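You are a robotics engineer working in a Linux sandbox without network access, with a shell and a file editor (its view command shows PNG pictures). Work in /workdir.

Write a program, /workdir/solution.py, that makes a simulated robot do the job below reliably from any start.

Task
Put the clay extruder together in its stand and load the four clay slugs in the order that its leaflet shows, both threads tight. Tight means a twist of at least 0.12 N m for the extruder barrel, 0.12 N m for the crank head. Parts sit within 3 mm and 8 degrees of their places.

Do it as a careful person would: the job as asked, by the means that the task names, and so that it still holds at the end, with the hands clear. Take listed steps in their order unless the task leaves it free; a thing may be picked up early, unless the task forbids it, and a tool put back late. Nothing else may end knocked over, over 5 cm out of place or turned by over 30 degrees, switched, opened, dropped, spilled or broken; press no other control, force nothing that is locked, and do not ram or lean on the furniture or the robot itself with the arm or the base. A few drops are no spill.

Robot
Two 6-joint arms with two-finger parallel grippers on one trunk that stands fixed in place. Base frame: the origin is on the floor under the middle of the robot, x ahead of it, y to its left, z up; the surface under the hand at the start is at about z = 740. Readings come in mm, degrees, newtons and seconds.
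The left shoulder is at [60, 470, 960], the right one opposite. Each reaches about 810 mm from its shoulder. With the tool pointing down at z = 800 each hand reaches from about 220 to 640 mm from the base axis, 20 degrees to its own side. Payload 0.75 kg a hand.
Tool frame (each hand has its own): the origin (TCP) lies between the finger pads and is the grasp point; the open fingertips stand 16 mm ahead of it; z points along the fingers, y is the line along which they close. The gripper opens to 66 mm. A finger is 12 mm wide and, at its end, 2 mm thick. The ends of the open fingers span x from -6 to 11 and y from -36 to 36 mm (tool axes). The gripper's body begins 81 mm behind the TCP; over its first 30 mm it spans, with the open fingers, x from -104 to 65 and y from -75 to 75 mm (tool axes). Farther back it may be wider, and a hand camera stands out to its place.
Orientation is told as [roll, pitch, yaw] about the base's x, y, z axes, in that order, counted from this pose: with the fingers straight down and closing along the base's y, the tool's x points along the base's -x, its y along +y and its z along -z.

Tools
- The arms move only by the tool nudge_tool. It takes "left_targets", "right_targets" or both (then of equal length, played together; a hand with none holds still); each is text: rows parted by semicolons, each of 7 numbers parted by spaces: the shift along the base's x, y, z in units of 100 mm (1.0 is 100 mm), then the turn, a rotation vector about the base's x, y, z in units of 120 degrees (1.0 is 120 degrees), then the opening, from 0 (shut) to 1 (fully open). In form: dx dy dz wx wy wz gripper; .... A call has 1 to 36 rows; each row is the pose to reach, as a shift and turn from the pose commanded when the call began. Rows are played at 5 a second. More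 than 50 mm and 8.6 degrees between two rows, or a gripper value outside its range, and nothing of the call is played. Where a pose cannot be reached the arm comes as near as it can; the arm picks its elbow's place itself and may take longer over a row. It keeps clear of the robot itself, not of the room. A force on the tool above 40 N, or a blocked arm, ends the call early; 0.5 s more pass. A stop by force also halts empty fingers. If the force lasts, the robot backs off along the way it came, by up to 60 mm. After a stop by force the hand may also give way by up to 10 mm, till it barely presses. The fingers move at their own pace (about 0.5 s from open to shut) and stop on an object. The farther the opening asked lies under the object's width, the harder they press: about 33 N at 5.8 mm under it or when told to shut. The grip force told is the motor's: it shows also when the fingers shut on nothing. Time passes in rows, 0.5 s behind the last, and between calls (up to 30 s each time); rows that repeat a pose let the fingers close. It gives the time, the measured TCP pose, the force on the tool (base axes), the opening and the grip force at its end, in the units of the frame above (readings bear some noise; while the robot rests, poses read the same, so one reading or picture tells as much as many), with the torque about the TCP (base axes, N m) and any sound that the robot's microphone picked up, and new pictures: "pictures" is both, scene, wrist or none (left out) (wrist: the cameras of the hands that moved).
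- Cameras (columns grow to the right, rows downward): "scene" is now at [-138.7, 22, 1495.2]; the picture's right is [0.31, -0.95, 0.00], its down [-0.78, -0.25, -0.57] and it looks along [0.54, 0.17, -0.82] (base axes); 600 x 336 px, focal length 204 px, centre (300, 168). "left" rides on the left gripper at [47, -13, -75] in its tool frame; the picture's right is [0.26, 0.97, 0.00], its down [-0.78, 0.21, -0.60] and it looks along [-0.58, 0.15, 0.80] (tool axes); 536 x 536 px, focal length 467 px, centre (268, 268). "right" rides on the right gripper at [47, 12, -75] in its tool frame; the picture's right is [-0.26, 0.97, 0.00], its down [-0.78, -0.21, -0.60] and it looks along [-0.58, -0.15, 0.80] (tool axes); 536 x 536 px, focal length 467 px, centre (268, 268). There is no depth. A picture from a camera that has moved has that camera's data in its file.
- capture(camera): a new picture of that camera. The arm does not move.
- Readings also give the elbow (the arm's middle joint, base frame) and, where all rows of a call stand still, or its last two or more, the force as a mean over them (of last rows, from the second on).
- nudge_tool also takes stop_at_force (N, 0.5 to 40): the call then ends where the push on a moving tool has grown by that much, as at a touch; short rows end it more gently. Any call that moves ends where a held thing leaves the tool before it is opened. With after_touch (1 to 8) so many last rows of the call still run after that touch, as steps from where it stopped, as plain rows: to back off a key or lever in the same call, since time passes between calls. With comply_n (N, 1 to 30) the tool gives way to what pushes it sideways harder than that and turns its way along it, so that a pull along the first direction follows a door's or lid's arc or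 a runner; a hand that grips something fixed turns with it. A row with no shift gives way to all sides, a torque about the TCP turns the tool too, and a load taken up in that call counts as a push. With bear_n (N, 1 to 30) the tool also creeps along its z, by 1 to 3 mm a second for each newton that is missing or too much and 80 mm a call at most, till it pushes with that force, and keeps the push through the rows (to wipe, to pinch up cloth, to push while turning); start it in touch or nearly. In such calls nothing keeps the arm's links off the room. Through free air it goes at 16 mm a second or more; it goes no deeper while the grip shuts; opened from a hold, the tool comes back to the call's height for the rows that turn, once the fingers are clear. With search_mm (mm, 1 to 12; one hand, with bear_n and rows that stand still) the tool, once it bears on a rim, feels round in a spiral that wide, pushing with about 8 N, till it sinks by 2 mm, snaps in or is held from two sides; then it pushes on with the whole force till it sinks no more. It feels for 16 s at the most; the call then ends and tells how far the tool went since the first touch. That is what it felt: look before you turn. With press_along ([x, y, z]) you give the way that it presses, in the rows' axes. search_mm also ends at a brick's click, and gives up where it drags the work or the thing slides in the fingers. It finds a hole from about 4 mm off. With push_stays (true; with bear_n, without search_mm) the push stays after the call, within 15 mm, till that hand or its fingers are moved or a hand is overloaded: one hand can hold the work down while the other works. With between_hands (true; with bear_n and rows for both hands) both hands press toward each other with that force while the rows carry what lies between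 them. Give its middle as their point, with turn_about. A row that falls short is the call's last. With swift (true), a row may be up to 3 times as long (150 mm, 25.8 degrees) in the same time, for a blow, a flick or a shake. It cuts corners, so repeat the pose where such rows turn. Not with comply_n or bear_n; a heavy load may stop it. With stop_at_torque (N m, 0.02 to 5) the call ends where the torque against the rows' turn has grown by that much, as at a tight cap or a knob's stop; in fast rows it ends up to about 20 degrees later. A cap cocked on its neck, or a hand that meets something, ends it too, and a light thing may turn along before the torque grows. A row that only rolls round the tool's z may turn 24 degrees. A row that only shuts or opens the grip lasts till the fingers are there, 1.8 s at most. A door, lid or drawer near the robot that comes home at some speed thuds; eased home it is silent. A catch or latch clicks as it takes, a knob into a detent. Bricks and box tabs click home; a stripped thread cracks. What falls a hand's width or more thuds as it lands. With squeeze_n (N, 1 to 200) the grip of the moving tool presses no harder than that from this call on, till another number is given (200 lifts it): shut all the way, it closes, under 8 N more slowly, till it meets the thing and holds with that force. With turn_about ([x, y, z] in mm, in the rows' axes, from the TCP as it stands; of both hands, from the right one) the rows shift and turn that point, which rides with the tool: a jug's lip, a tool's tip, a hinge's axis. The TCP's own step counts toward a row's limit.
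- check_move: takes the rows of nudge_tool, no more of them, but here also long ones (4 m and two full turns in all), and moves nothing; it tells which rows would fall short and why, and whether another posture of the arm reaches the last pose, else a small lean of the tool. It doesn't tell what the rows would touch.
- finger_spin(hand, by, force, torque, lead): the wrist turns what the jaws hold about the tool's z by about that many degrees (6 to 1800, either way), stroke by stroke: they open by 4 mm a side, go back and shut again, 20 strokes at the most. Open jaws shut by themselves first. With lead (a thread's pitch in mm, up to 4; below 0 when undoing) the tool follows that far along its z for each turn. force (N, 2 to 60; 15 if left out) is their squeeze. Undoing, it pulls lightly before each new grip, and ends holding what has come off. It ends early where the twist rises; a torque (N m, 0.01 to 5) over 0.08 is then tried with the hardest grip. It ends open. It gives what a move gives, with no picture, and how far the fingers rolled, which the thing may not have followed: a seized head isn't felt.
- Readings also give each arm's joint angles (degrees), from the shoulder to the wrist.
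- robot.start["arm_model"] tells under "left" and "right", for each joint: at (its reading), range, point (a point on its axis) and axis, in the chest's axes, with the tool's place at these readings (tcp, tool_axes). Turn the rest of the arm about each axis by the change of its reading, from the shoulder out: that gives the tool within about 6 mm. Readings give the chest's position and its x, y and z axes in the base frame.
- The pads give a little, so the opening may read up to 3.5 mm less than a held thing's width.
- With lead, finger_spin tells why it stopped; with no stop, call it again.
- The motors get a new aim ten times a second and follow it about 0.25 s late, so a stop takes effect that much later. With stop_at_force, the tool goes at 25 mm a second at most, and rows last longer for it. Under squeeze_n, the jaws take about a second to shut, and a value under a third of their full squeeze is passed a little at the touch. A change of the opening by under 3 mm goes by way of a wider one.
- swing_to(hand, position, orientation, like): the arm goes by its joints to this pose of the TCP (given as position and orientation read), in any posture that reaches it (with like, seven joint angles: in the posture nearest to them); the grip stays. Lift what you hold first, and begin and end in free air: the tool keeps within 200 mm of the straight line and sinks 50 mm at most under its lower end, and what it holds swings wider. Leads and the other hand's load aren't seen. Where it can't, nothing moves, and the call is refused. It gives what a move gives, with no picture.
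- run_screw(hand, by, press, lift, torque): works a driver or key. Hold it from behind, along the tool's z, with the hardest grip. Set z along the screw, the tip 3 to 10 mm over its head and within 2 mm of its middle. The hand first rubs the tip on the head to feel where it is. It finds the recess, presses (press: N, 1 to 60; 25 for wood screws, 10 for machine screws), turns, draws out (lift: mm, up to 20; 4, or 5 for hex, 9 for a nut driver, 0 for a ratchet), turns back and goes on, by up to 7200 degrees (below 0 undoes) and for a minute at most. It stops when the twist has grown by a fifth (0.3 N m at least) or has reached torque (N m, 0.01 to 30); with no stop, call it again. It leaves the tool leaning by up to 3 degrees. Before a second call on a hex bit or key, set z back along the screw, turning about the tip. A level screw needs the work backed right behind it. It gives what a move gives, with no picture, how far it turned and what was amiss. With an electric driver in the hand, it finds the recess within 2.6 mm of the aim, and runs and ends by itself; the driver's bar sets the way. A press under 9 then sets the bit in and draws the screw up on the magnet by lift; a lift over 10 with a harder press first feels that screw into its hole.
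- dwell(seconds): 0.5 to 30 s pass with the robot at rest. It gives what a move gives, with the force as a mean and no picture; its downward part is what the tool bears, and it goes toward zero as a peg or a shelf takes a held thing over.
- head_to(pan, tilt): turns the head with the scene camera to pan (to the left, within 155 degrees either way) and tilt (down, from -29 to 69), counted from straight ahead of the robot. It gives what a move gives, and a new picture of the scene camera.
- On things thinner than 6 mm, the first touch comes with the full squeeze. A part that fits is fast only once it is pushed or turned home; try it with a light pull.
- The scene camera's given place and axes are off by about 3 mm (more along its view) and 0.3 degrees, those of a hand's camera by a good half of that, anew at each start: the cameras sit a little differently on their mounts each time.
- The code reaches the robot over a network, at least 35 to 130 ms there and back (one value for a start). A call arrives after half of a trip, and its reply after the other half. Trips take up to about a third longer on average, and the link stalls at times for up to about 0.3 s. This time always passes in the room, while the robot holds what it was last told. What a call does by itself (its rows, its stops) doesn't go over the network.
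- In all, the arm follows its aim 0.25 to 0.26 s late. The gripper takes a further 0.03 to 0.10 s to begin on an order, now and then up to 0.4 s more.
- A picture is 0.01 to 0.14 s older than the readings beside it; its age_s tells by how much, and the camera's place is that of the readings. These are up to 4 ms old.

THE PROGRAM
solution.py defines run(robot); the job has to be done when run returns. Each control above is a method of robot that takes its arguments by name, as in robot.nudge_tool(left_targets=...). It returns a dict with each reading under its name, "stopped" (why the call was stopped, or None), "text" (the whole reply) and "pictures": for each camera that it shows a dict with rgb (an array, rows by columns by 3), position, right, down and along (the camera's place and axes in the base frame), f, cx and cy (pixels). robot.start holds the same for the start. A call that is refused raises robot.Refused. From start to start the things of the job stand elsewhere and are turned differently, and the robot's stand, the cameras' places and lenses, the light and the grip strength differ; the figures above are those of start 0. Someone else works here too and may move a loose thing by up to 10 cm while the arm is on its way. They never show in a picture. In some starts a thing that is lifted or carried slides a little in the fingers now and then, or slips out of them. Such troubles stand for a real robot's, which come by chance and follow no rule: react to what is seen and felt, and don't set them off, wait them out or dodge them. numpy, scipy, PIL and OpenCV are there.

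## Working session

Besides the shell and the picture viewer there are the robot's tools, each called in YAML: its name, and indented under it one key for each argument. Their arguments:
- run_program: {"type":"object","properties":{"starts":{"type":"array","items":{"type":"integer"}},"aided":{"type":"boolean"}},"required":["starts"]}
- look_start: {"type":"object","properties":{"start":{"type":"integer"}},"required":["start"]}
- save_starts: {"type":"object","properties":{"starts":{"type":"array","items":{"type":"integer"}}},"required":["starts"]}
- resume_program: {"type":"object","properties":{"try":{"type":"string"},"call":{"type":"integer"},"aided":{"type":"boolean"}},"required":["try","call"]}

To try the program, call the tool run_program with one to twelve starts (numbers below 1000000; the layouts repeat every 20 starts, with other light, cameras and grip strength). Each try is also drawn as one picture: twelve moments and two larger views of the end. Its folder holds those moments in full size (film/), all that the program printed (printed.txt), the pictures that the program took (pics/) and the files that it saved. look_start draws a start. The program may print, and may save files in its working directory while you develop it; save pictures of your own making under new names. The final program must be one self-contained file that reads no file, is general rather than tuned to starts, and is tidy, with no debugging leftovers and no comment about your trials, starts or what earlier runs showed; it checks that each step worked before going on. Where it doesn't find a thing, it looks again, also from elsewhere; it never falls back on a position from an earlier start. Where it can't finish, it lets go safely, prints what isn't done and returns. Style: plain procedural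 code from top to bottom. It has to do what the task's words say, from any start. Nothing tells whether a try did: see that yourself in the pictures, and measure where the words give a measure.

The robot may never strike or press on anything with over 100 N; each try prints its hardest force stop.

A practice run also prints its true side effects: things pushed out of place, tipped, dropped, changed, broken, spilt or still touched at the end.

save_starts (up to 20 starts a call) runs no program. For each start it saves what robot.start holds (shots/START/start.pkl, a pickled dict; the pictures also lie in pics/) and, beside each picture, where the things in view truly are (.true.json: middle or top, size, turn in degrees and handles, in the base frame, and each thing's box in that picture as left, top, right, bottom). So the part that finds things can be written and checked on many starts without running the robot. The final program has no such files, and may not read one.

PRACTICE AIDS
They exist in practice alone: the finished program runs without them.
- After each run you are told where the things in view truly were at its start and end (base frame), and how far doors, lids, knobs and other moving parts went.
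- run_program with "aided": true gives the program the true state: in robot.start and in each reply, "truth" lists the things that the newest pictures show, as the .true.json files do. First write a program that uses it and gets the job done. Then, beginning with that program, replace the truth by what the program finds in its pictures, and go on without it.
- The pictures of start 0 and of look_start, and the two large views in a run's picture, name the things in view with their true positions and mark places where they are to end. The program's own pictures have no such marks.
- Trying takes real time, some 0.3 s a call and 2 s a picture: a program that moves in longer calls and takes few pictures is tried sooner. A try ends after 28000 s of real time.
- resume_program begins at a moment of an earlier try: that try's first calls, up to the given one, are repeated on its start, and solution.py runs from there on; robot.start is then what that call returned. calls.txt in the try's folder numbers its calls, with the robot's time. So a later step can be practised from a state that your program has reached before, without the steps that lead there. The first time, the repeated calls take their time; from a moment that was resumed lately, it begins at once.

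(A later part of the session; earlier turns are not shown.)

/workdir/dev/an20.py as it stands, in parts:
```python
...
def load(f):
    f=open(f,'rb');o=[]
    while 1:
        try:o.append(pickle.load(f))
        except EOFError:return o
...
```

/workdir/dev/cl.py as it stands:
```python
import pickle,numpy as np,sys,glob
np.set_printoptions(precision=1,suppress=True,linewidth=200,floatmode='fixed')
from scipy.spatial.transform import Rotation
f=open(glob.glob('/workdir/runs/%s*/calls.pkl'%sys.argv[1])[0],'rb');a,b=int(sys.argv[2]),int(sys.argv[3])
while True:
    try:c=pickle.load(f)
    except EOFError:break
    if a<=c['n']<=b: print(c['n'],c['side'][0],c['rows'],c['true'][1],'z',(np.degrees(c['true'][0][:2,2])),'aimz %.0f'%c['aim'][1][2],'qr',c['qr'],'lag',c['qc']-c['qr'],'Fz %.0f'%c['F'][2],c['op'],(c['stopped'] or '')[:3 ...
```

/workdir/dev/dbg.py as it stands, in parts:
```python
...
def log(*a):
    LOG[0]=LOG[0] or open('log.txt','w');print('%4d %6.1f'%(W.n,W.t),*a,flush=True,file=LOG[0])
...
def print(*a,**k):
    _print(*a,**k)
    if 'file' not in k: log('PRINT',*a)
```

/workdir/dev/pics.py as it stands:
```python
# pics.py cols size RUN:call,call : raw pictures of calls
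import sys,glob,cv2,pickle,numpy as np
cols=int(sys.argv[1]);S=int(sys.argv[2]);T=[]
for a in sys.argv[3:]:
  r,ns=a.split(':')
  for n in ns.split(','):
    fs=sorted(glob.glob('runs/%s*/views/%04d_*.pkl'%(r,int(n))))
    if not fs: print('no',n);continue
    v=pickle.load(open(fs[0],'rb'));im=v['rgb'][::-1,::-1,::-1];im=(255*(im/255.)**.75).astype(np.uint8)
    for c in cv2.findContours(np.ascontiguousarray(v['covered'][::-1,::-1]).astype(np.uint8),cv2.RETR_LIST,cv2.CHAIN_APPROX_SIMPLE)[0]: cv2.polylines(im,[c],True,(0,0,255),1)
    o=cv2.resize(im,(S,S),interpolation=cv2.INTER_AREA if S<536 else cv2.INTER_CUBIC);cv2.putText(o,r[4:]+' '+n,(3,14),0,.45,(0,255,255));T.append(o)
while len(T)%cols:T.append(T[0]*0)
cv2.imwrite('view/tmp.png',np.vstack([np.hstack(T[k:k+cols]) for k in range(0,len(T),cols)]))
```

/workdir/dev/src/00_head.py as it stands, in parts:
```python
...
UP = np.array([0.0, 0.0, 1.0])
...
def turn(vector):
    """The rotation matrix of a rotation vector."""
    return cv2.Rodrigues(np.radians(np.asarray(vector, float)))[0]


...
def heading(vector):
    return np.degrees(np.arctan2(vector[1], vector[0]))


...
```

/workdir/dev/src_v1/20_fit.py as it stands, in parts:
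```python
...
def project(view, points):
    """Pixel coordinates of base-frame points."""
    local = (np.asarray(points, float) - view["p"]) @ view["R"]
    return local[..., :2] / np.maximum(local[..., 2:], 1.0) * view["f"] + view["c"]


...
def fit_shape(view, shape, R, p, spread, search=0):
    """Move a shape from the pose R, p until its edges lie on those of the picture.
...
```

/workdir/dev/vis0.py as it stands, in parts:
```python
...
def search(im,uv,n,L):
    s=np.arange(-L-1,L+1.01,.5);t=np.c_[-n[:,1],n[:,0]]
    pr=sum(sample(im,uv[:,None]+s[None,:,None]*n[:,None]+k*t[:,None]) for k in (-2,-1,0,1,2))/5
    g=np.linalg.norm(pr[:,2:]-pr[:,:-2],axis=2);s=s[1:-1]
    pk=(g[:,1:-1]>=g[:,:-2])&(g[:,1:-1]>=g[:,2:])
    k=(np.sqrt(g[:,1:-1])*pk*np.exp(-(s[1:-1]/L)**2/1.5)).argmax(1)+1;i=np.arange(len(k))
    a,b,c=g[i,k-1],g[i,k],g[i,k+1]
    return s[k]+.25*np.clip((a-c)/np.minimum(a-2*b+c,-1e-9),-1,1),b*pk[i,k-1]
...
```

```bash
cd /workdir; echo == 158; awk '/CHECKPOINT crank/{f=1} f{print; n++} n>75{exit}' runs/027_start158/log.txt | cut -c1-250
```

```text
== 158
 443  954.2 CHECKPOINT crank
 444  961.1   travel right 7s miss [ 1.5  1.5 -2.6]
 445  962.2 locate   crank
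 445  962.2 look_at  left [556.  220.  779.5] 270 0.00
 446  966.9   travel left 5s miss [-1.3  0.1 -1.8]
 447  967.7   fit fit_part share 0.95 n 156 p [555.9 227.  738.8] r [ 0.2  0.5 19.4] sd [0.5 0.2 1.  0.2 0.2 0.3] from [556. 228. 740.]
 447  967.7   plan  crank -> {score=7.74 comfort=9.24 arm=left tilt=12 pick_yaw=-70.55 put_yaw=-46.05}
 447  967.7 pick  left crank -70.55 12
 448  973.3   travel left 6s miss [ 0.9 -1.8  2.1]
 449  974.2   fit fit_part share 0.93 n 255 p [556.7 226.6 739.5] r [ 0.5  0.4 19.4] sd [0.1 0.2 0.2 0.1 0.1 0.1] from [555.9 227.  738.8]
 450  977.8   steer 2.5 4 7.2,-18.2,-77.6/0.4 0.8,0.7,-0.5/0.2 | lead [ 0.1  0.1 -0.  -0.1 -0.   0.1]
 451  979.5   steer 1.1 1.3 1.4,-0.8,-8.3/0.2 0.5,0.1,-0.4/0.5 | lead [ 0.1  0.   0.1 -0.1 -0.3  0. ]
 452  980.7   fingers 0 -> 32.4 32.7
 453  982.8   rise 25 [ 1.8 -0.1 25.2]
 454  983.6   fit measure_load share 0.81 n 316 p [ 2.   0.1 11.8] r [-121.  -120.1   13. ] sd [0.1 0.  0.1 0.1 0.1 0.1] from [ 3.6  0.  11.8]
 454  983.6 put_in  left crank -46.05
 455  991.1   travel left 8s miss [ 1.4 -0.9 -0.6]
 456  991.9   fit measure_load share 0.77 n 304 p [ 2.4 -0.  10.3] r [-121.3 -120.3   12.7] sd [0.1 0.  0.1 0.1 0.1 0.1] from [ 2.   0.1 11.8]
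 456  991.9   fit measure_mouth share 0.76 n 254 p [479.9  36.9 877.1] r [-0.   0.6 -0.5] sd [0.1 0.  0.3 0.1 0.1 0.3] from [478.6  35.6 876. ]
 456  991.9   measure_mouth   -> (R[-0.   0.6 -0.5] [479.7  36.6 877. ])
 459  998.2   steer 2 3 3.9,20.8,-6.1/0.7 1.7,-1.4,2.3/0.5 -0.4,0.2,-5.2/0.1 -1.3,0.5,0.9/0.2 | lead [-0.   0.   0.3  0.  -0.2 -0. ]
 460  999.2   fit measure_load share 0.82 n 311 p [ 2.5 -0.1 10.1] r [-121.9 -120.8   11.8] sd [0.1 0.  0.1 0.  0.1 0.1] from [ 2.4 -0.  10.3]
 460  999.2   fingertip_room left -> 2.97
 470 1016.2   steer 0.6 1.5 -0.9,0.0,-7.2/0.8 0.8,1.2,0.1/0.2 -0.5,-0.4,2.4/0.3 -0.5,-1.6,1.9/0.4 -1.2,-0.9,0.2/0.1 0.7,-1.6,2.2/0.6 0.7,1.0,1.7/0.0 -0.4,-0.5,2.3/0.1 0.6,-0.6,3.5/0.3 0.4,-1.1,3.2/0.4 0.9,-1.1,1.2/0.4 | lead [-0.1  0.  -0.5  0.   0.2
 470 1016.2   fingertip_room left -> 2.97
 470 1016.2   lower  left crank R[ -0.3   0.6 -46.1] [479.7  36.6 877. ] -> True
 472 1019.2   fingers 66.0 -> 65.6 0.0
 473 1022.8   rise 94 [-0.6  1.1 94.7]
 473 1022.8 CHECKPOINT crank_in
 473 1022.8 screw  crank
 473 1022.8   plan_strokes  crank -> (left 20 (-120.05 27.95))
 474 1025.3   travel left 2s miss [ 0.9 -0.4  2.7]
 475 1026.2   fit fit_part share 0.31 n 276 p [482.6  34.  872.6] r [ 0.   0.3 88.2] sd [0.3 0.2 0.3 0.2 0.2 0.4] from [478.6  35.6 870.3]
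 475 1026.2 look_at  left [478.6  35.6 885.3] 210 0 16
 476 1030.6   travel left 4s miss [0.3 0.5 2.8]
 477 1031.4   fit measure_seat share 0.88 n 459 p [479.   36.7 870.3] r [-0.   0.4 44.8] sd [0.2 0.2 0.4 0.1 0.1 0.2] from [478.6  35.6 870.3]
 477 1031.4   fit measure_seat share 0.34 n 247 p [479.   36.6 881.7] r [  0.1   0.3 178.3] sd [0.2 0.2 0.3 0.2 0.3 0.5] from [479.   36.7 870.3]
 477 1031.4 look_at  left [478.6  35.6 885.3] 210 50 16
 478 1038.1   travel left 7s miss [ 1.6 -0.7  1.3]
 479 1039.0   fit measure_seat share 0.82 n 424 p [480.4  36.9 870.1] r [ 0.3  0.5 45.1] sd [0.3 0.1 0.4 0.1 0.1 0.2] from [478.6  35.6 870.3]
 479 1039.0   fit measure_seat share 0.46 n 241 p [480.5  36.9 881.6] r [  -0.8    2.  -179.3] sd [0.2 0.2 0.2 0.2 0.4 0.6] from [480.4  36.9 870.1]
 479 1039.0 look_at  left [478.6  35.6 885.3] 210 -50 16
 480 1048.3   travel left 9s miss [-0.2 -2.1  1.2]
 481 1049.2   fit measure_seat share 0.89 n 467 p [477.5  36.2 869. ] r [-0.1  0.3 44.1] sd [0.1 0.3 0.4 0.1 0.1 0.2] from [478.6  35.6 870.3]
 481 1049.2   fit measure_seat share 0.26 n 240 p [477.6  36.2 878. ] r [-0.7  0.1 92. ] sd [0.2 0.2 0.5 0.7 0.2 0.6] from [477.5  36.2 869. ]
 481 1049.2 measure_seat TROUBLE the crank doesn't show in the stand
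 481 1049.2 screw TROUBLE the crank doesn't show in the stand
 481 1049.2 PRINT crank: the crank doesn't show in the stand
 481 1049.2 recover 
 482 1057.7   travel left 8s miss [ 0.7 -1.1  0.4]
 483 1058.8 locate   crank
 483 1058.8 look_at  left [512.  212.  779.5] 270 0.00
 484 1063.0   travel left 4s miss [0.2 1.  2.8]
 485 1063.8   fit fit_part share 0.33 n 148 p [482.2 214.9 738.9] r [ 0.2  0.3 90.7] sd [0.9 0.4 1.9 0.3 0.3 0.7] from [496. 210. 740.]
 485 1063.8 look_at  left [496.  204.  779.5] 270 0.00
 486 1067.5   travel left 4s miss [ 1.  -1.1  2.3]
 487 1068.3   fit fit_part share 0.33 n 145 p [481.5 215.8 740. ] r [ -0.2  -0.2 106.2] sd [1.  0.4 1.9 0.3 0.3 0.7] from [496. 210. 740.]
 487 1068.3 look_at  left [205.   35.6 779.5] 270 -70.00
 488 1076.5   travel left 8s miss [ 0.7 -0.4  0.7]
 489 1077.4   fit fit_part share 0.39 n 37 p [155.5 169.3 740.2] r [-0.  -0.  74.9] sd [1.2 0.6 2.4 0.5 0.4 1.7] from [168. 168. 740.]
 489 1077.4   fit fit_part share 0.25 n 68 p [159.2 110.9 739.8] r [ 0.  0. -1.] sd [1.4 0.6 2.1 0.4 0.5 1.7] from [160. 104. 740.]
 489 1077.4   fit fit_part share 0.20 n 54 p [146.3 109.  739.8] r [-0.  0. 18.] sd [1.3 0.7 2.3 0.5 0.5 1.9] from [140.  98. 740.]
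 489 1077.4 look_at  left [205.  185.6 779.5] 270 -70.00
 490 1084.7   travel left 7s miss [-1.3 -1.9  1.5]
 491 1085.5   fit fit_part share 0.21 n 47 p [146.9 307.6 739.8] r [ 0.  -0.  15.9] sd [1.2 0.5 2.4 0.5 0.5 7.5] from [152. 312. 740.]
 491 1085.5   fit fit_part share 0.22 n 41 p [147.3 253.8 740. ] r [ -0.    0.1 164.5] sd [1.2 0.7 2.4 0.5 0.5 7.7] from [142. 240. 740.]
 491 1085.5   fit fit_part share 0.30 n 81 p [161.9 256.1 740.5] r [ 0.  -0.2 -2.1] sd [1.  0.5 1.9 0.4 0.4 1.4] from [160. 250. 740.]
 492 1095.5   travel left 10s miss [-0.8 -0.2 -0.5]
 492 1095.5 look_at  right [ 205.  -114.4  779.5] 270 70.00
 493 1101.9   travel right 6s miss [ 0.1 -2.2 -0.5]
 494 1102.7   fit fit_part share 0.22 n 134 p [ 163.2 -204.   739.2] r [-0.2  0.2  1.9] sd [0.7 0.4 1.6 0.3 0.3 0.5] from [ 152. -202.  740.]
 494 1102.7   fit fit_part share 0.24 n 88 p [ 164.3 -244.4  739.8] r [ 0.  -0.   0.1] sd [1.  0.5 2.2 0.4 0.4 1.2] from [ 152. -244.  740.]
 494 1102.7   fit fit_part share 0.25 n 54 p [ 151.7 -172.1  739.9] r [-0.   0.1 17.8] sd [0.9 0.8 2.3 0.4 0.5 1.4] from [ 152. -168.  740.]
 495 1112.4   travel right 10s miss [1.2 0.2 2.1]
 495 1112.4 look_at  left [205.  335.6 779.5] 270 -70.00
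 496 1119.0   travel left 7s miss [-0.1 -1.1  0.4]
```

```bash
cd /workdir; echo == 148; grep -B14 -A5 "PRINT white: the left" runs/027_start148/log.txt | cut -c1-330; echo == 149;  grep -B10 -A9 "PRINT crank" runs/027_start149/log.txt | cut -c1-200; echo == 150; grep -B14 -A22 "PRINT barrel" runs/027_start150/log.txt | cut -c1-200
```

```text
== 148
 298  626.7   steer 2.5 4 -6.0,-0.6,-13.0/0.4 -1.0,-1.3,-0.4/0.2 | lead [-0.1  0.  -0.  -0.1 -0.  -0. ]
 299  628.3   steer 1.1 1.3 -4.7,-1.3,-7.5/0.2 -0.0,0.1,-0.5/0.2 | lead [-0.1  0.1 -0.1 -0.1 -0.  -0.1]
 300  630.0   fingers 0 -> 17.6 11.0
 301  632.0   rise 25 [ 0.4  0.8 22.2]
 302  632.7   fit measure_load share 0.52 n 88 p [ 4.3 -0.2 11.9] r [-169.2   -1.9   59.9] sd [0.2 0.1 0.5 0.6 0.5 0.6] from [ 3.1  0.  16.7]
 302  632.7   fit measure_load share 0.96 n 70 p [ 4.7  0.1 17.2] r [-158.9   -1.8   83.1] sd [0.2 0.1 0.4 0.6 0.4 0.6] from [ 3.1  0.  16.7]
 302  632.7 put_in  left white -57.26
 304  645.7   travel left 13s miss [-0.   1.8 -2.3]
 305  646.4   fit measure_load share 0.90 n 70 p [ 4.7  0.1 17.5] r [-158.5   -1.8   83.9] sd [0.2 0.1 0.4 0.6 0.5 0.6] from [ 4.7  0.1 17.2]
 305  646.4   fit measure_mouth share 0.94 n 63 p [372.  -15.1 878.8] r [0.  0.6 0.3] sd [1.8 1.1 1.1 0.8 0.6 1.4] from [373.1 -16.9 875.5]
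 305  646.4   measure_mouth   -> (R[0.  0.6 0.3] [372.1 -15.1 878.9])
 306  648.2 TEXT nudge_tool left hand out of reach, approached as far as the arm can: row 3 (row 3: the arm can't take that pose from this posture; short by 10.0 mm and 0.0 degrees)
 307  649.7   steer 2 3 8.1,45.4,-3.7/0.9 | lead [0. 0. 0. 0. 0. 0.]
 307  649.7 put_in TROUBLE the left arm was stopped: out of reach
 307  649.7 PRINT white: the left arm was stopped: out of reach
 307  649.7 recover 
 307  649.7 put_back  left
 308  651.7   rise 25 [-1.5  1.5 25.2]
 310  663.2   travel left 12s miss [-2.1  1.1  0.8]
 314  670.8   down 0:0.6,0.4,12.1 0:1.5,-0.7,7.0 0:0.2,0.4,2.7 0:1.4,-1.8,2.3
== 149
 395  828.7 pick  left crank -87.20 0
 396  834.5   travel left 6s miss [-0.5  0.3 -1.2]
 397  835.3   fit fit_part share 0.96 n 239 p [417.8 246.5 739.9] r [0.3 0.4 2.7] sd [0.1 0.1 0.3 0.1 0.1 0.1] from [417.4 246.9 739.2]
 398  838.9   steer 2.5 4 -0.2,-0.0,-82.6/0.2 0.1,-0.4,0.7/0.3 | lead [-0.  -0.   0.   0.  -0.  -0.2]
 400  842.2   steer 1.1 1.3 0.1,-0.4,-7.3/0.3 -1.4,-0.3,-0.3/0.4 -0.5,-0.4,-0.5/0.2 | lead [-0.   0.   0.  -0.1  0.  -0.2]
 401  843.4   fingers 0 -> 33.1 21.2
 402  845.4   rise 25 [ 0.9  0.1 24.4]
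 403  846.2   fit measure_load share 0.43 n 294 p [ 4.2 -0.3 12.5] r [-127.  -125.8    0.3] sd [0.1 0.1 0.1 0.1 0.1 0.1] from [ 3.2  0.1 11.6]
 403  846.2   fit measure_load share 0.46 n 312 p [ 2.5 -0.  17.6] r [-115.8 -115.5   20.6] sd [0.1 0.1 0.1 0.1 0.1 0.1] from [ 3.2  0.1 11.6]
 403  846.2 pick TROUBLE the crank is not in the fingers as it should be
 403  846.2 PRINT crank: the crank is not in the fingers as it should be
 403  846.2 recover 
 405  851.4   fingers 66.0 -> 65.8 0.0
 406  854.4   rise 70 [ 0.4 -0.2 68.7]
 407  859.3   travel left 5s miss [-0.6 -0.9  1.3]
 408  860.4 locate   crank
 408  860.4 look_at  left [424.  248.  779.5] 270 0.00
 409  864.2   travel left 4s miss [-1.5 -1.   0.4]
 410  865.0   fit fit_part share 1.00 n 157 p [418.1 246.4 739.6] r [0.1 0.3 2.9] sd [0.5 0.3 1.  0.2 0.2 0.3] from [418. 248. 740.]
 410  865.0   plan  crank -> {score=9.39 comfort=9.39 arm=left tilt=0 pick_yaw=-87.14 put_yaw=-46.22}
== 150
 224  468.8   steer 2.5 4 -0.2,1.4,-45.2/0.4 -0.2,-0.2,0.7/0.2 | lead [-0.  -0.   0.  -0.1 -0.   0. ]
 225  470.4   steer 1.1 3.0 -0.2,-0.2,-7.3/0.2 0.5,0.2,1.3/0.3 | lead [-0.  -0.  -0.  -0.1  0.1  0. ]
 226  471.6   fingers 0 -> 29.3 21.1
 226  471.6   grip tcp [410.8  86.  855.8] yaw -254.6 F [ 6.5 -6.7  0.4] T -0.03 op 29.3
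 249  497.5   twists 4 6 3 6 4 7 3 1 -1 8 9 22 20 19 15 20 23 19 21 26 24 25 21
 249  497.5   stroke 306 turned 159 dev [-0.  -0.3 -2.4] [ 1.3  1.2 -0.9] op 28.9
 251  500.3   fingers 66.0 -> 66.0 0.1
 252  502.9   rise 51 [-1.1 -0.4 50.2]
 252  502.9 look_at  left [412.4  85.1 805.6] 210 0 16
 253  506.3   travel left 3s miss [ 1.2 -1.3  1.8]
 254  507.1   fit measure_seat share 0.93 n 473 p [414.4  85.  788. ] r [-0.2 -0.3 10.4] sd [0.1 0.1 0.2 0.1 0.1 0.1] from [412.4  85.1 790.6]
 254  507.1   fit measure_seat share 0.85 n 197 p [414.4  85.  791.3] r [-2.2 -2.3 10.4] sd [0.2 0.2 0.2 0.2 0.3 0. ] from [414.4  85.  788. ]
 254  507.1   measure_seat  left barrel -> ((R[-2.2 -2.3 10.4] [414.4  85.  791.3]) 3.30 2.86)
 254  507.1 screw TROUBLE the barrel is hard to turn before it is down
 254  507.1 PRINT barrel: the barrel is hard to turn before it is down
 254  507.1 recover 
 254  507.1 CHECKPOINT barrel_in
 254  507.1 screw  barrel
 254  507.1   plan_strokes  barrel -> (left 0 (-200.53 105.47))
 255  516.1   travel left 9s miss [0.  0.3 1.1]
 256  516.9   fit fit_part share 0.93 n 280 p [411.2  86.  791.9] r [ 0.  -0.  10.3] sd [0.1 0.1 0.2 0.1 0.1 0. ] from [412.4  85.1 790.6]
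 257  519.7   steer 2.5 4 -1.2,1.0,-42.4/0.2 0.6,0.4,0.9/0.3 | lead [ 0. -0.  0.  0. -0.  0.]
 258  521.2   steer 1.1 3.0 0.6,0.4,-7.1/0.3 -0.3,0.2,-0.1/0.2 | lead [-0.  -0.1  0.2 -0.  -0.2  0. ]
 259  522.5   fingers 0 -> 26.5 20.9
 259  522.5   grip tcp [411.8  85.4 856.1] yaw -254.7 F [ 7.9 -8.1  1.2] T -0.02 op 26.5
 263  527.1   twists 31 28 40 31
 263  527.1   stroke 306 turned 10 dev [ 0.3  0.4 -0.9] [ 0.3  0.7 -0.7] op 27.2
 265  529.9   fingers 66.0 -> 66.0 0.1
 266  532.5   rise 51 [-0.2 -1.  50.5]
 266  532.5 look_at  left [412.4  85.1 805.6] 210 0 16
 267  540.2   travel left 8s miss [0.4 1.4 1.6]
 268  541.0   fit measure_seat share 0.95 n 472 p [414.3  84.4 788.1] r [-0.2 -0.4 -0.3] sd [0.1 0.1 0.2 0.1 0.1 0.1] from [412.4  85.1 790.6]
 268  541.0   fit measure_seat share 0.83 n 198 p [414.2  84.4 790.4] r [-1.5 -1.8 -0.3] sd [0.2 0.2 0.3 0.2 0.3 0. ] from [414.3  84.4 788.1]
 268  541.0   measure_seat  left barrel -> ((R[-1.5 -1.8 -0.3] [414.2  84.4 790.4]) 2.36 1.94)
 268  541.0 CHECKPOINT purple
 269  546.4   travel left 5s miss [0.2 1.9 1.1]
 270  547.5 locate   purple
```

```bash
cd /workdir; python3 dev/cl.py 027_start149 401 404; python3 dev/cl.py 027_start148 303 307; grep "plan  white" runs/027_start148/log.txt; python3 dev/pics.py 4 400 027_start149:403 026_start144:420,422 027_start158:460,475 027_start148:297,302,305; python3 dev/cl.py 027_start158 460 470
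```

```text
401 l 2 [418.3 243.3 761.6] z [-0.0 -0.1] aimz 770 qr [-33.2 -44.8  90.7   0.3  43.0  51.8] lag [-0.1 -1.2 -0.3  0.2 -0.0 -0.4] Fz -0 33.1 
402 l 7 [419.2 243.5 786.0] z [0.0 0.0] aimz 797 qr [-33.1 -47.9  90.3   0.5  46.4  51.7] lag [-0.1 -1.5 -0.2 -0.1  0.1 -0.2] Fz -3 6.6 
403 l 1 [419.0 243.4 786.0] z [0.0 0.0] aimz 797 qr [-33.2 -47.9  90.4   0.5  46.4  51.7] lag [-0.1 -1.5 -0.3 -0.1  0.1 -0.2] Fz -3 6.6 
404 l 5 [419.3 243.3 785.8] z [ 0.2 -0.1] aimz 795 qr [-33.2 -47.9  90.4   0.5  46.2  51.7] lag [-0.1 -1.2 -0.4  0.1  0.2 -0.3] Fz -0 6.6 
304 l 44 [357.8 -50.6 915.5] z [ 25.5 -39.5] aimz 931 qr [-61.2 -51.8  86.6  84.1   3.2 -84.7] lag [  0.1  -1.6   0.3  13.5  -0.1 -13.8] Fz -2 17.6 
305 l 1 [357.8 -50.5 915.4] z [ 25.5 -39.5] aimz 931 qr [-61.2 -51.8  86.6  84.5   3.2 -85.2] lag [  0.1  -1.6   0.3  13.0  -0.1 -13.3] Fz -2 17.6 
307 l 9 [361.9 -31.3 916.8] z [ 25.2 -39.2] aimz 927 qr [-59.5 -54.2  90.1  97.8   1.7 -97.7] lag [   2.5   -3.8    5.6 -272.2    2.9  273.1] Fz -4 17.6 out of reach
 295  614.3   plan  white -> {score=-1.98 comfort=1.52 arm=left tilt=28 pick_yaw=-178.75 put_yaw=-57.26}
 331  716.0   plan  white -> {score=-0.30 comfort=3.20 arm=left tilt=28 pick_yaw=-178.43 put_yaw=-57.26}
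 344  757.5   plan  white -> {score=-1.99 comfort=2.01 arm=left tilt=32 pick_yaw=-183.43 put_yaw=-57.26}
460 l 1 [481.2  36.2 908.1] z [ 7.7 -8.6] aimz 929 qr [-47.4 -30.1  32.1   3.2  76.4  -1.0] lag [-0.1 -2.1  0.3  0.2 -0.6 -0.1] Fz -7 32.4 
461 l 5 [479.5  35.1 900.8] z [ 7.1 -7.7] aimz 921 qr [-47.7 -28.9  31.2   3.5  77.2  -1.3] lag [ 0.1 -2.1  0.4 -0.1 -0.6  0.2] Fz 2 32.4 
462 l 5 [480.8  36.7 898.5] z [ 7.0 -7.9] aimz 921 qr [-47.4 -29.0  31.7   3.2  76.7  -1.1] lag [-0.1 -2.1  0.1  0.1 -0.3  0.0] Fz 2 32.4 
463 l 5 [480.8  37.9 899.0] z [ 7.0 -7.6] aimz 921 qr [-47.4 -29.1  31.8   3.4  76.9  -0.9] lag [-0.1 -2.1 -0.0  0.0 -0.4 -0.1] Fz -5 32.4 
464 l 5 [481.5  37.2 900.7] z [ 7.2 -7.8] aimz 922 qr [-47.4 -29.1  31.6   3.4  76.9  -0.9] lag [-0.2 -2.1  0.2 -0.0 -0.4 -0.2] Fz 2 32.4 
465 l 5 [479.6  37.8 898.7] z [ 6.8 -7.5] aimz 921 qr [-47.5 -29.2  31.9   3.3  77.1  -0.9] lag [-0.2 -2.1 -0.1  0.1 -0.6 -0.3] Fz -1 32.4 
466 l 5 [479.6  35.3 899.2] z [ 7.2 -7.9] aimz 922 qr [-47.6 -29.2  32.0   3.4  76.5  -1.1] lag [-0.0 -2.0 -0.3  0.1 -0.1 -0.1] Fz 2 32.4 
467 l 5 [480.7  36.8 898.6] z [ 7.1 -7.9] aimz 922 qr [-47.5 -29.2  32.1   3.3  76.5  -0.9] lag [-0.2 -2.0 -0.5  0.1  0.1 -0.3] Fz 2 32.4 
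468 l 5 [479.7  36.9 897.4] z [ 7.0 -7.8] aimz 923 qr [-47.5 -29.2  32.3   3.3  76.4  -0.9] lag [-0.1 -2.0 -0.8  0.1  0.3 -0.4] Fz 2 32.4 
469 l 5 [479.9  37.4 897.7] z [ 7.1 -7.6] aimz 924 qr [-47.5 -29.3  32.4   3.5  76.5  -1.3] lag [-0.1 -1.9 -1.1 -0.0  0.4 -0.0] Fz 1 32.4 
470 l 5 [479.4  37.4 899.7] z [ 6.9 -7.6] aimz 925 qr [-47.5 -29.3  32.0   3.4  76.9  -1.2] lag [-0.1 -1.8 -1.1  0.0  0.2 -0.1] Fz -6 32.4 
```

View /workdir/view/tmp.png

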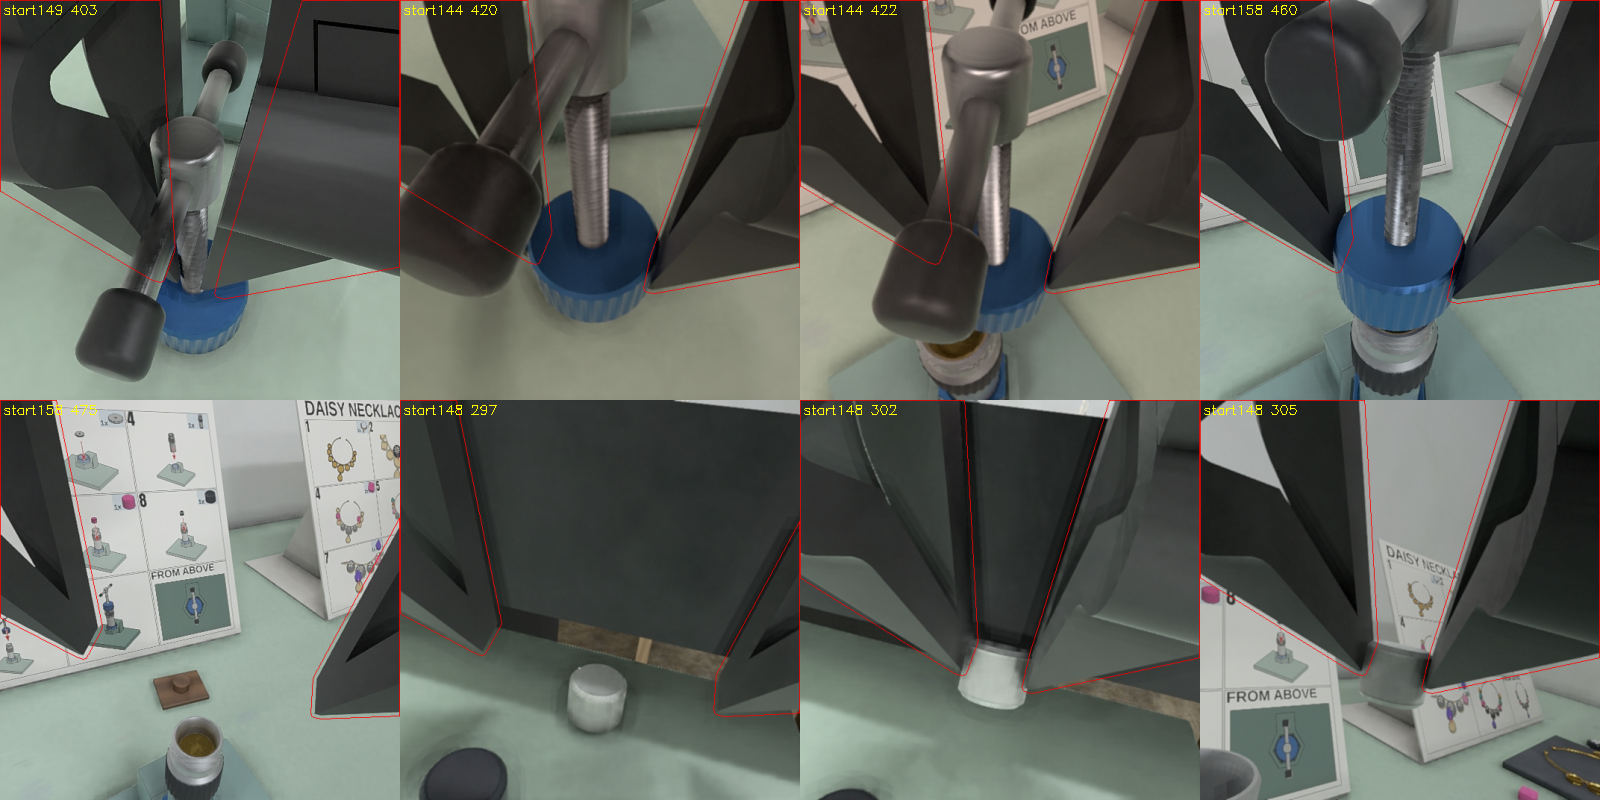

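```bash
cd /workdir; cat > dev/an36.py <<'E'
import sys,glob,pickle,cv2,numpy as np
for f in sorted(glob.glob('dev/src/*.py'))[:4]: exec(open(f).read())
np.set_printoptions(precision=1,suppress=True)
T=[]
for r,n in [a.split(':') for a in sys.argv[1:]]:
    v=pickle.load(open(sorted(glob.glob('runs/%s*/views/%04d_*'%(r,int(n))))[0],'rb'));print(n,v['who'],v['p'],v['fit']['p'])
    im=(255*(v['rgb'][...,::-1]/255.)**.6).astype(np.uint8);im=cv2.resize(im,None,fx=1.5,fy=1.5,interpolation=cv2.INTER_CUBIC)
    for (x,z,c) in ((171,833,(0,0,255)),(171,740,(0,255,255)),(171,760,(255,0,255)),(150,740,(255,255,0)),(130,740,(0,255,0))):
        for y in range(0,300,8):
            u=project(v,[x,y,z])*1.5+.25;cv2.circle(im,tuple(int(a) for a in u),1,c,-1)
    T.append(im[::-1,::-1])
cv2.imwrite('view/tmp.png',np.hstack(T))
E
grep -n "look_at\|pick " runs/027_start148/log.txt | sed -n 28,48p; python3 dev/an36.py 027_start148:297 026_start148:297
```

```text
273: 295  614.3 pick  left white -178.75 28
302: 323  691.6 look_at  left [342.  324.  747.5] 270 0.00
310: 325  696.1 look_at  left [408.  326.  747.5] 270 0.00
318: 327  702.5 look_at  left [262.2 192.3 747.5] 270 0.00
330: 329  708.6 look_at  left [183.3 161.1 747.5] 220 -20.00
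341: 331  716.0 pick  left white -178.43 28
344: 333  725.8 pick TROUBLE the white is no longer where it was
351: 338  740.5 look_at  left [342.  324.  747.5] 270 0.00
359: 340  744.9 look_at  left [182.3 160.7 748.3] 270 -70.00
371: 342  752.7 look_at  left [182.4  63.6 747.5] 270 -70.00
382: 344  757.5 pick  left white -183.43 32
412: 367  817.0 look_at  left [236.   18.  747.5] 270 0.00
418: 370  830.1 pick  right pink 180.05 0
448: 397  893.5 look_at  left [222.  146.  747.5] 270 0.00
457: 399  899.1 pick  left black -173.19 8
487: 420  956.0 look_at  right [ 314. -140.  748.] 270 0.00
491: 422  961.6 pick  right piston 51.86 0
534: 458 1043.0 look_at  left [424.  122.  779.5] 270 0.00
538: 460 1048.5 pick  left crank 38.05 8
633: 652 1393.6 look_at  left [373.1 -16.9 880.3] 210 0 16
297 fit_part [269.1 176.5 828.9] [180.6 162.6 742.1]
297 fit_part [297.2 231.8 977.1] [234.3 247.9 740. ]
```

View /workdir/view/tmp.png

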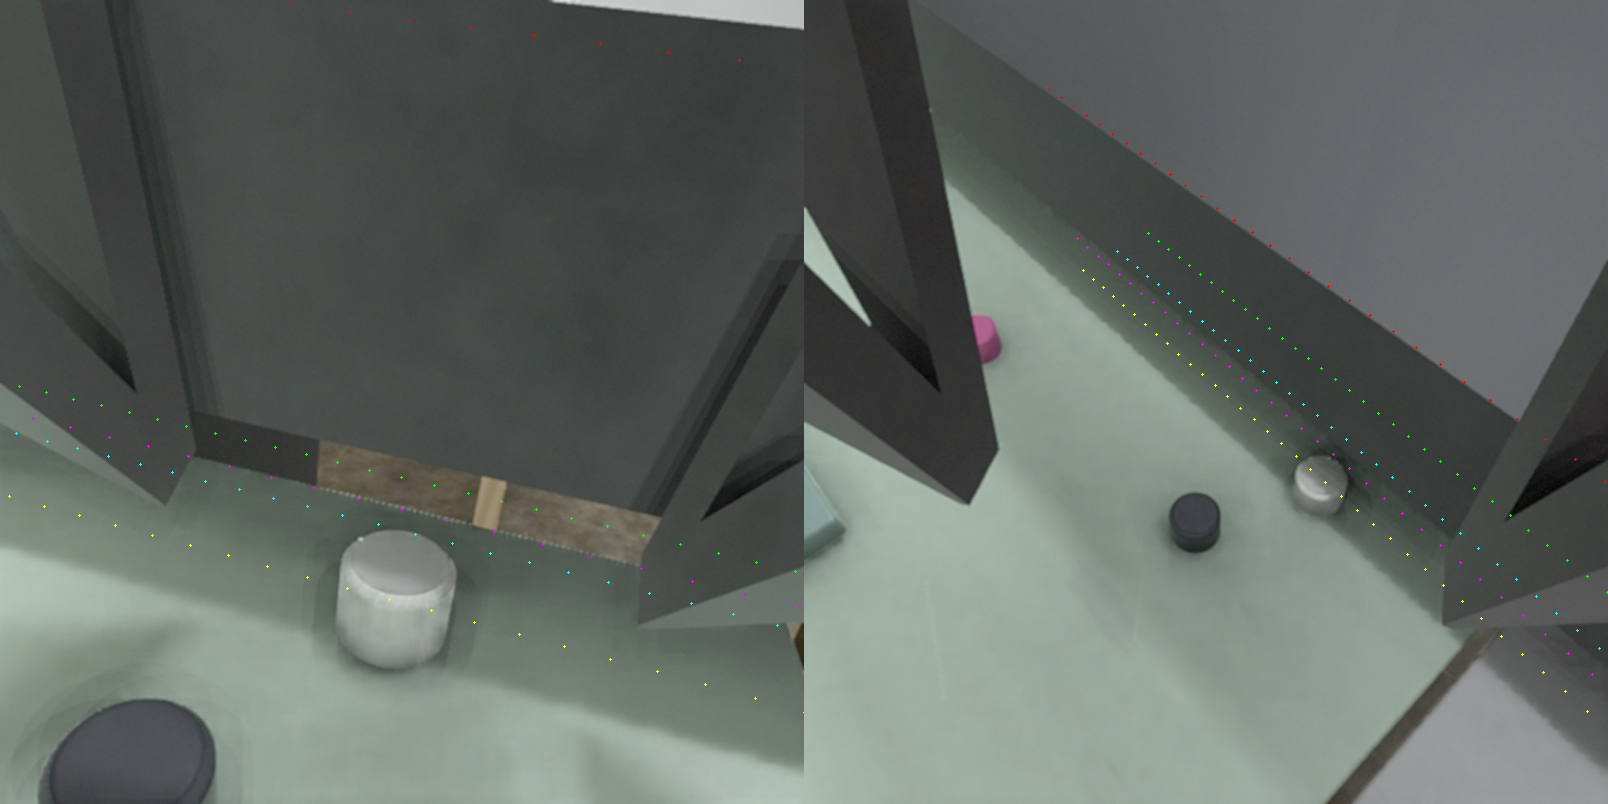

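```bash
cd /workdir; cat > dev/an37.py <<'E'
import sys,glob,re,numpy as np
for d in sorted(sum([glob.glob('runs/%s*'%r) for r in sys.argv[1:]],[])):
    out={}
    for l in open(d+'/log.txt'):
        m=re.search(r'steer (\S+) (\S+) (.*) \|',l)
        if m:
            its=m.group(3).split();last=[float(x) for x in its[-1].split('/')[0].split(',')]
            out.setdefault(m.group(1),[]).append(str(len(its)-1)+('!' if len(its)>10 else ''))
    print(d[5:],'|',' | '.join(k+': '+' '.join(v) for k,v in out.items() if k in('0.6','1.1')))
E
python3 dev/an37.py 026 027; grep -h "lower .*False" runs/02[67]*/log.txt | wc -l;  grep -c "poke" runs/02[67]*/log.txt | tr '\n' ' '
cat > dev/an38.py <<'E'
import sys,glob,pickle,re,cv2,numpy as np
for f in sorted(glob.glob('dev/src/*.py'))[:4]: exec(open(f).read())
np.set_printoptions(precision=1,suppress=True,linewidth=200)
for d in sorted(sum([glob.glob('runs/%s*'%r) for r in sys.argv[1:]],[])):
    o=''
    for l in open(d+'/log.txt'):
        m=re.match(r'\s*(\d+)\s+\S+\s+measure_seat\s+\w+ (\w+) ->.* (\S+) (\S+)\)$',l.strip('\n'))
        if not m: continue
        fs=sorted(glob.glob(d+'/views/%04d_*'%int(m.group(1))));b,v=[pickle.load(open(f,'rb')) for f in fs[:2]]
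        v['smooth']=cv2.GaussianBlur(v['rgb'].astype(np.float32),(0,0),0.6);name=m.group(2);base=b['fit']
        off=float(m.group(3))-(v['fit']['p']-base['p'])[2]
        R0=base['R']@turn(UP*heading((base['R'].T@v['fit']['R'])[:,0]))
        fits=[fit_shape(v,v['shape'],R0,base['p']+UP*z,[.2,.2,2,.15,.15,8 if name!='barrel' else 0]) for z in(-2,0,3,6,9)]
        f=max(fits,key=lambda f:f['share']);o+='  %s %s/%s (%.2f) -> %.1f (%.2f)'%(name[:3],m.group(3),m.group(4),v['fit']['share'],(f['p']-base['p'])[2]+off,f['share'])
    print(d[5:],o)
E
python3 dev/an38.py 022 026 027
```

```text
026_start144 | 1.1: 1 1 1 2 2 1 1 1 1 1 1 1 1 2 3 1 1 2 1 1 1 | 0.6: 2 1 5 4 3 2 2 9 4
026_start148 | 1.1: 1 3 1 1 2 1 3 1 | 0.6: 6 2 4 7
026_start149 | 1.1: 2 9 2 1 1 6 1 | 0.6: 2 3 4
026_start150 | 1.1: 1 1 3 2 1 2 1 | 0.6: 10! 8 4
026_start152 | 1.1: 1 1 1 2 4 1 2 1 1 2 2 7 4 1 1 1 2 2 2 1 | 0.6: 6 2 8 2 1 1 1 6 6
026_start157 | 1.1: 2 1 2 1 1 1 2 1 1 1 5 3 2 1 3 1 1 3 1 2 1 3 2 | 0.6: 2 4 5 4 3 4 3 5 7
027_start143 | 1.1: 1 1 2 1 1 3 5 3 3 1 2 1 1 8 2 2 5 2 2 1 1 2 1 2 3 2 1 1 2 2 2 | 0.6: 3 1 2 5 3 9 2 8 2
027_start148 | 1.1: 2 8 2 1 1 3 2 2 1 2 2 1 2 1 1 2 3 1 1 3 3 | 0.6: 2 1 4 3 1 3 1 1 1
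027_start149 | 1.1: 1 1 3 1 1 1 1 1 1 1 2 1 2 1 3 1 1 1 1 1 2 | 0.6: 3 1 1 1 1 5 2 4 8
027_start150 | 1.1: 4 3 1 2 3 3 1 1 4 2 3 1 6 4 1 1 1 1 3 1 2 | 0.6: 2 1 4 3 1 4 3 10! 2
027_start155 | 1.1: 1 1 1 1 2 1 1 2 1 2 1 1 2 1 1 1 1 2 2 1 | 0.6: 2 2 10! 2 1 3 4 3 4
027_start158 | 1.1: 1 1 1 3 1 4 1 2 2 1 5 6 1 1 1 3 1 1 | 0.6: 10! 2 5 3 6 3 10! 2 10!
0
runs/026_start144/log.txt:0 runs/026_start148/log.txt:0 runs/026_start149/log.txt:0 runs/026_start150/log.txt:0 runs/026_start152/log.txt:0 runs/026_start157/log.txt:0 runs/027_start143/log.txt:1 runs/027_start148/log.txt:1 runs/027_start149/log.txt:1 runs/027_start150/log.txt:0 runs/027_start155/log.txt:0 runs/027_start158/log.txt:0 022_start121   noz 0.63/0.49 (0.92) -> 0.5 (0.89)  bar 1.87/2.26 (0.84) -> 0.0 (0.83)  cra 0.64/0.30 (0.97) -> 0.6 (0.97)
022_start126   noz 0.35/0.52 (0.92) -> 0.3 (0.91)  bar 2.30/1.57 (0.86) -> 1.3 (0.82)  bar 2.04/2.23 (0.84) -> 0.4 (0.72)  cra 0.39/0.95 (0.92) -> 0.6 (0.91)
022_start127   noz 0.70/0.54 (0.83) -> 0.8 (0.82)  bar 0.52/1.30 (0.77) -> -0.3 (0.76)  cra 0.83/0.14 (0.91) -> 1.0 (0.91)
022_start128   noz 0.42/0.28 (0.90) -> 0.4 (0.91)  bar 1.67/2.26 (0.80) -> 0.0 (0.81)
022_start132   noz 0.83/0.87 (0.89) -> 0.6 (0.86)  bar 0.34/0.66 (0.82) -> 0.0 (0.82)
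022_start137   noz 0.22/0.34 (0.86) -> 0.3 (0.86)
026_start144   noz 0.81/0.36 (0.82) -> 0.8 (0.82)  bar 1.37/1.05 (0.79) -> 0.8 (0.78)  cra 0.06/0.42 (0.94) -> -0.0 (0.93)
026_start148   noz 0.54/0.13 (0.90) -> 0.5 (0.84)  bar 2.33/2.37 (0.80) -> -0.0 (0.76)
026_start149   noz 1.01/0.50 (0.90) -> 0.9 (0.90)
026_start150   noz 0.41/0.36 (0.88) -> 0.4 (0.85)
026_start152   noz 0.77/0.84 (0.87) -> 0.7 (0.86)  bar 1.10/1.47 (0.88) -> 0.3 (0.82)  cra 0.13/0.22 (0.92) -> 0.2 (0.93)
026_start157   noz 0.90/0.24 (0.94) -> 0.9 (0.94)  bar 1.98/1.98 (0.83) -> -0.4 (0.81)  cra 0.18/0.29 (0.96) -> 0.1 (0.94)
027_start143   noz 0.09/0.08 (0.87) -> 0.1 (0.88)  bar 0.83/0.95 (0.85) -> 0.3 (0.81)  cra -0.45/0.20 (0.96) -> -0.4 (0.96)
027_start148   noz 0.36/0.45 (0.89) -> 0.4 (0.88)  bar 2.35/2.19 (0.79) -> 0.1 (0.78)  cra 0.07/0.24 (0.80) -> 0.1 (0.89)
027_start149   noz 0.84/0.88 (0.86) -> 0.7 (0.87)  bar 1.79/1.98 (0.81) -> 0.6 (0.75)  cra 1.24/0.65 (0.95) -> 1.4 (0.96)
027_start150   noz 0.52/0.20 (0.90) -> 0.5 (0.89)  bar 3.30/2.86 (0.85) -> 0.6 (0.83)  bar 2.36/1.94 (0.83) -> 0.6 (0.82)  cra 0.53/0.20 (0.95) -> 0.6 (0.95)
027_start155   noz 1.21/0.56 (0.88) -> 1.2 (0.88)  bar 0.78/1.73 (0.89) -> -0.5 (0.87)  cra 0.52/0.19 (0.96) -> 0.5 (0.97)
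027_start158   noz 0.81/0.27 (0.90) -> 0.8 (0.90)  bar 2.26/1.87 (0.87) -> 0.8 (0.80)
```

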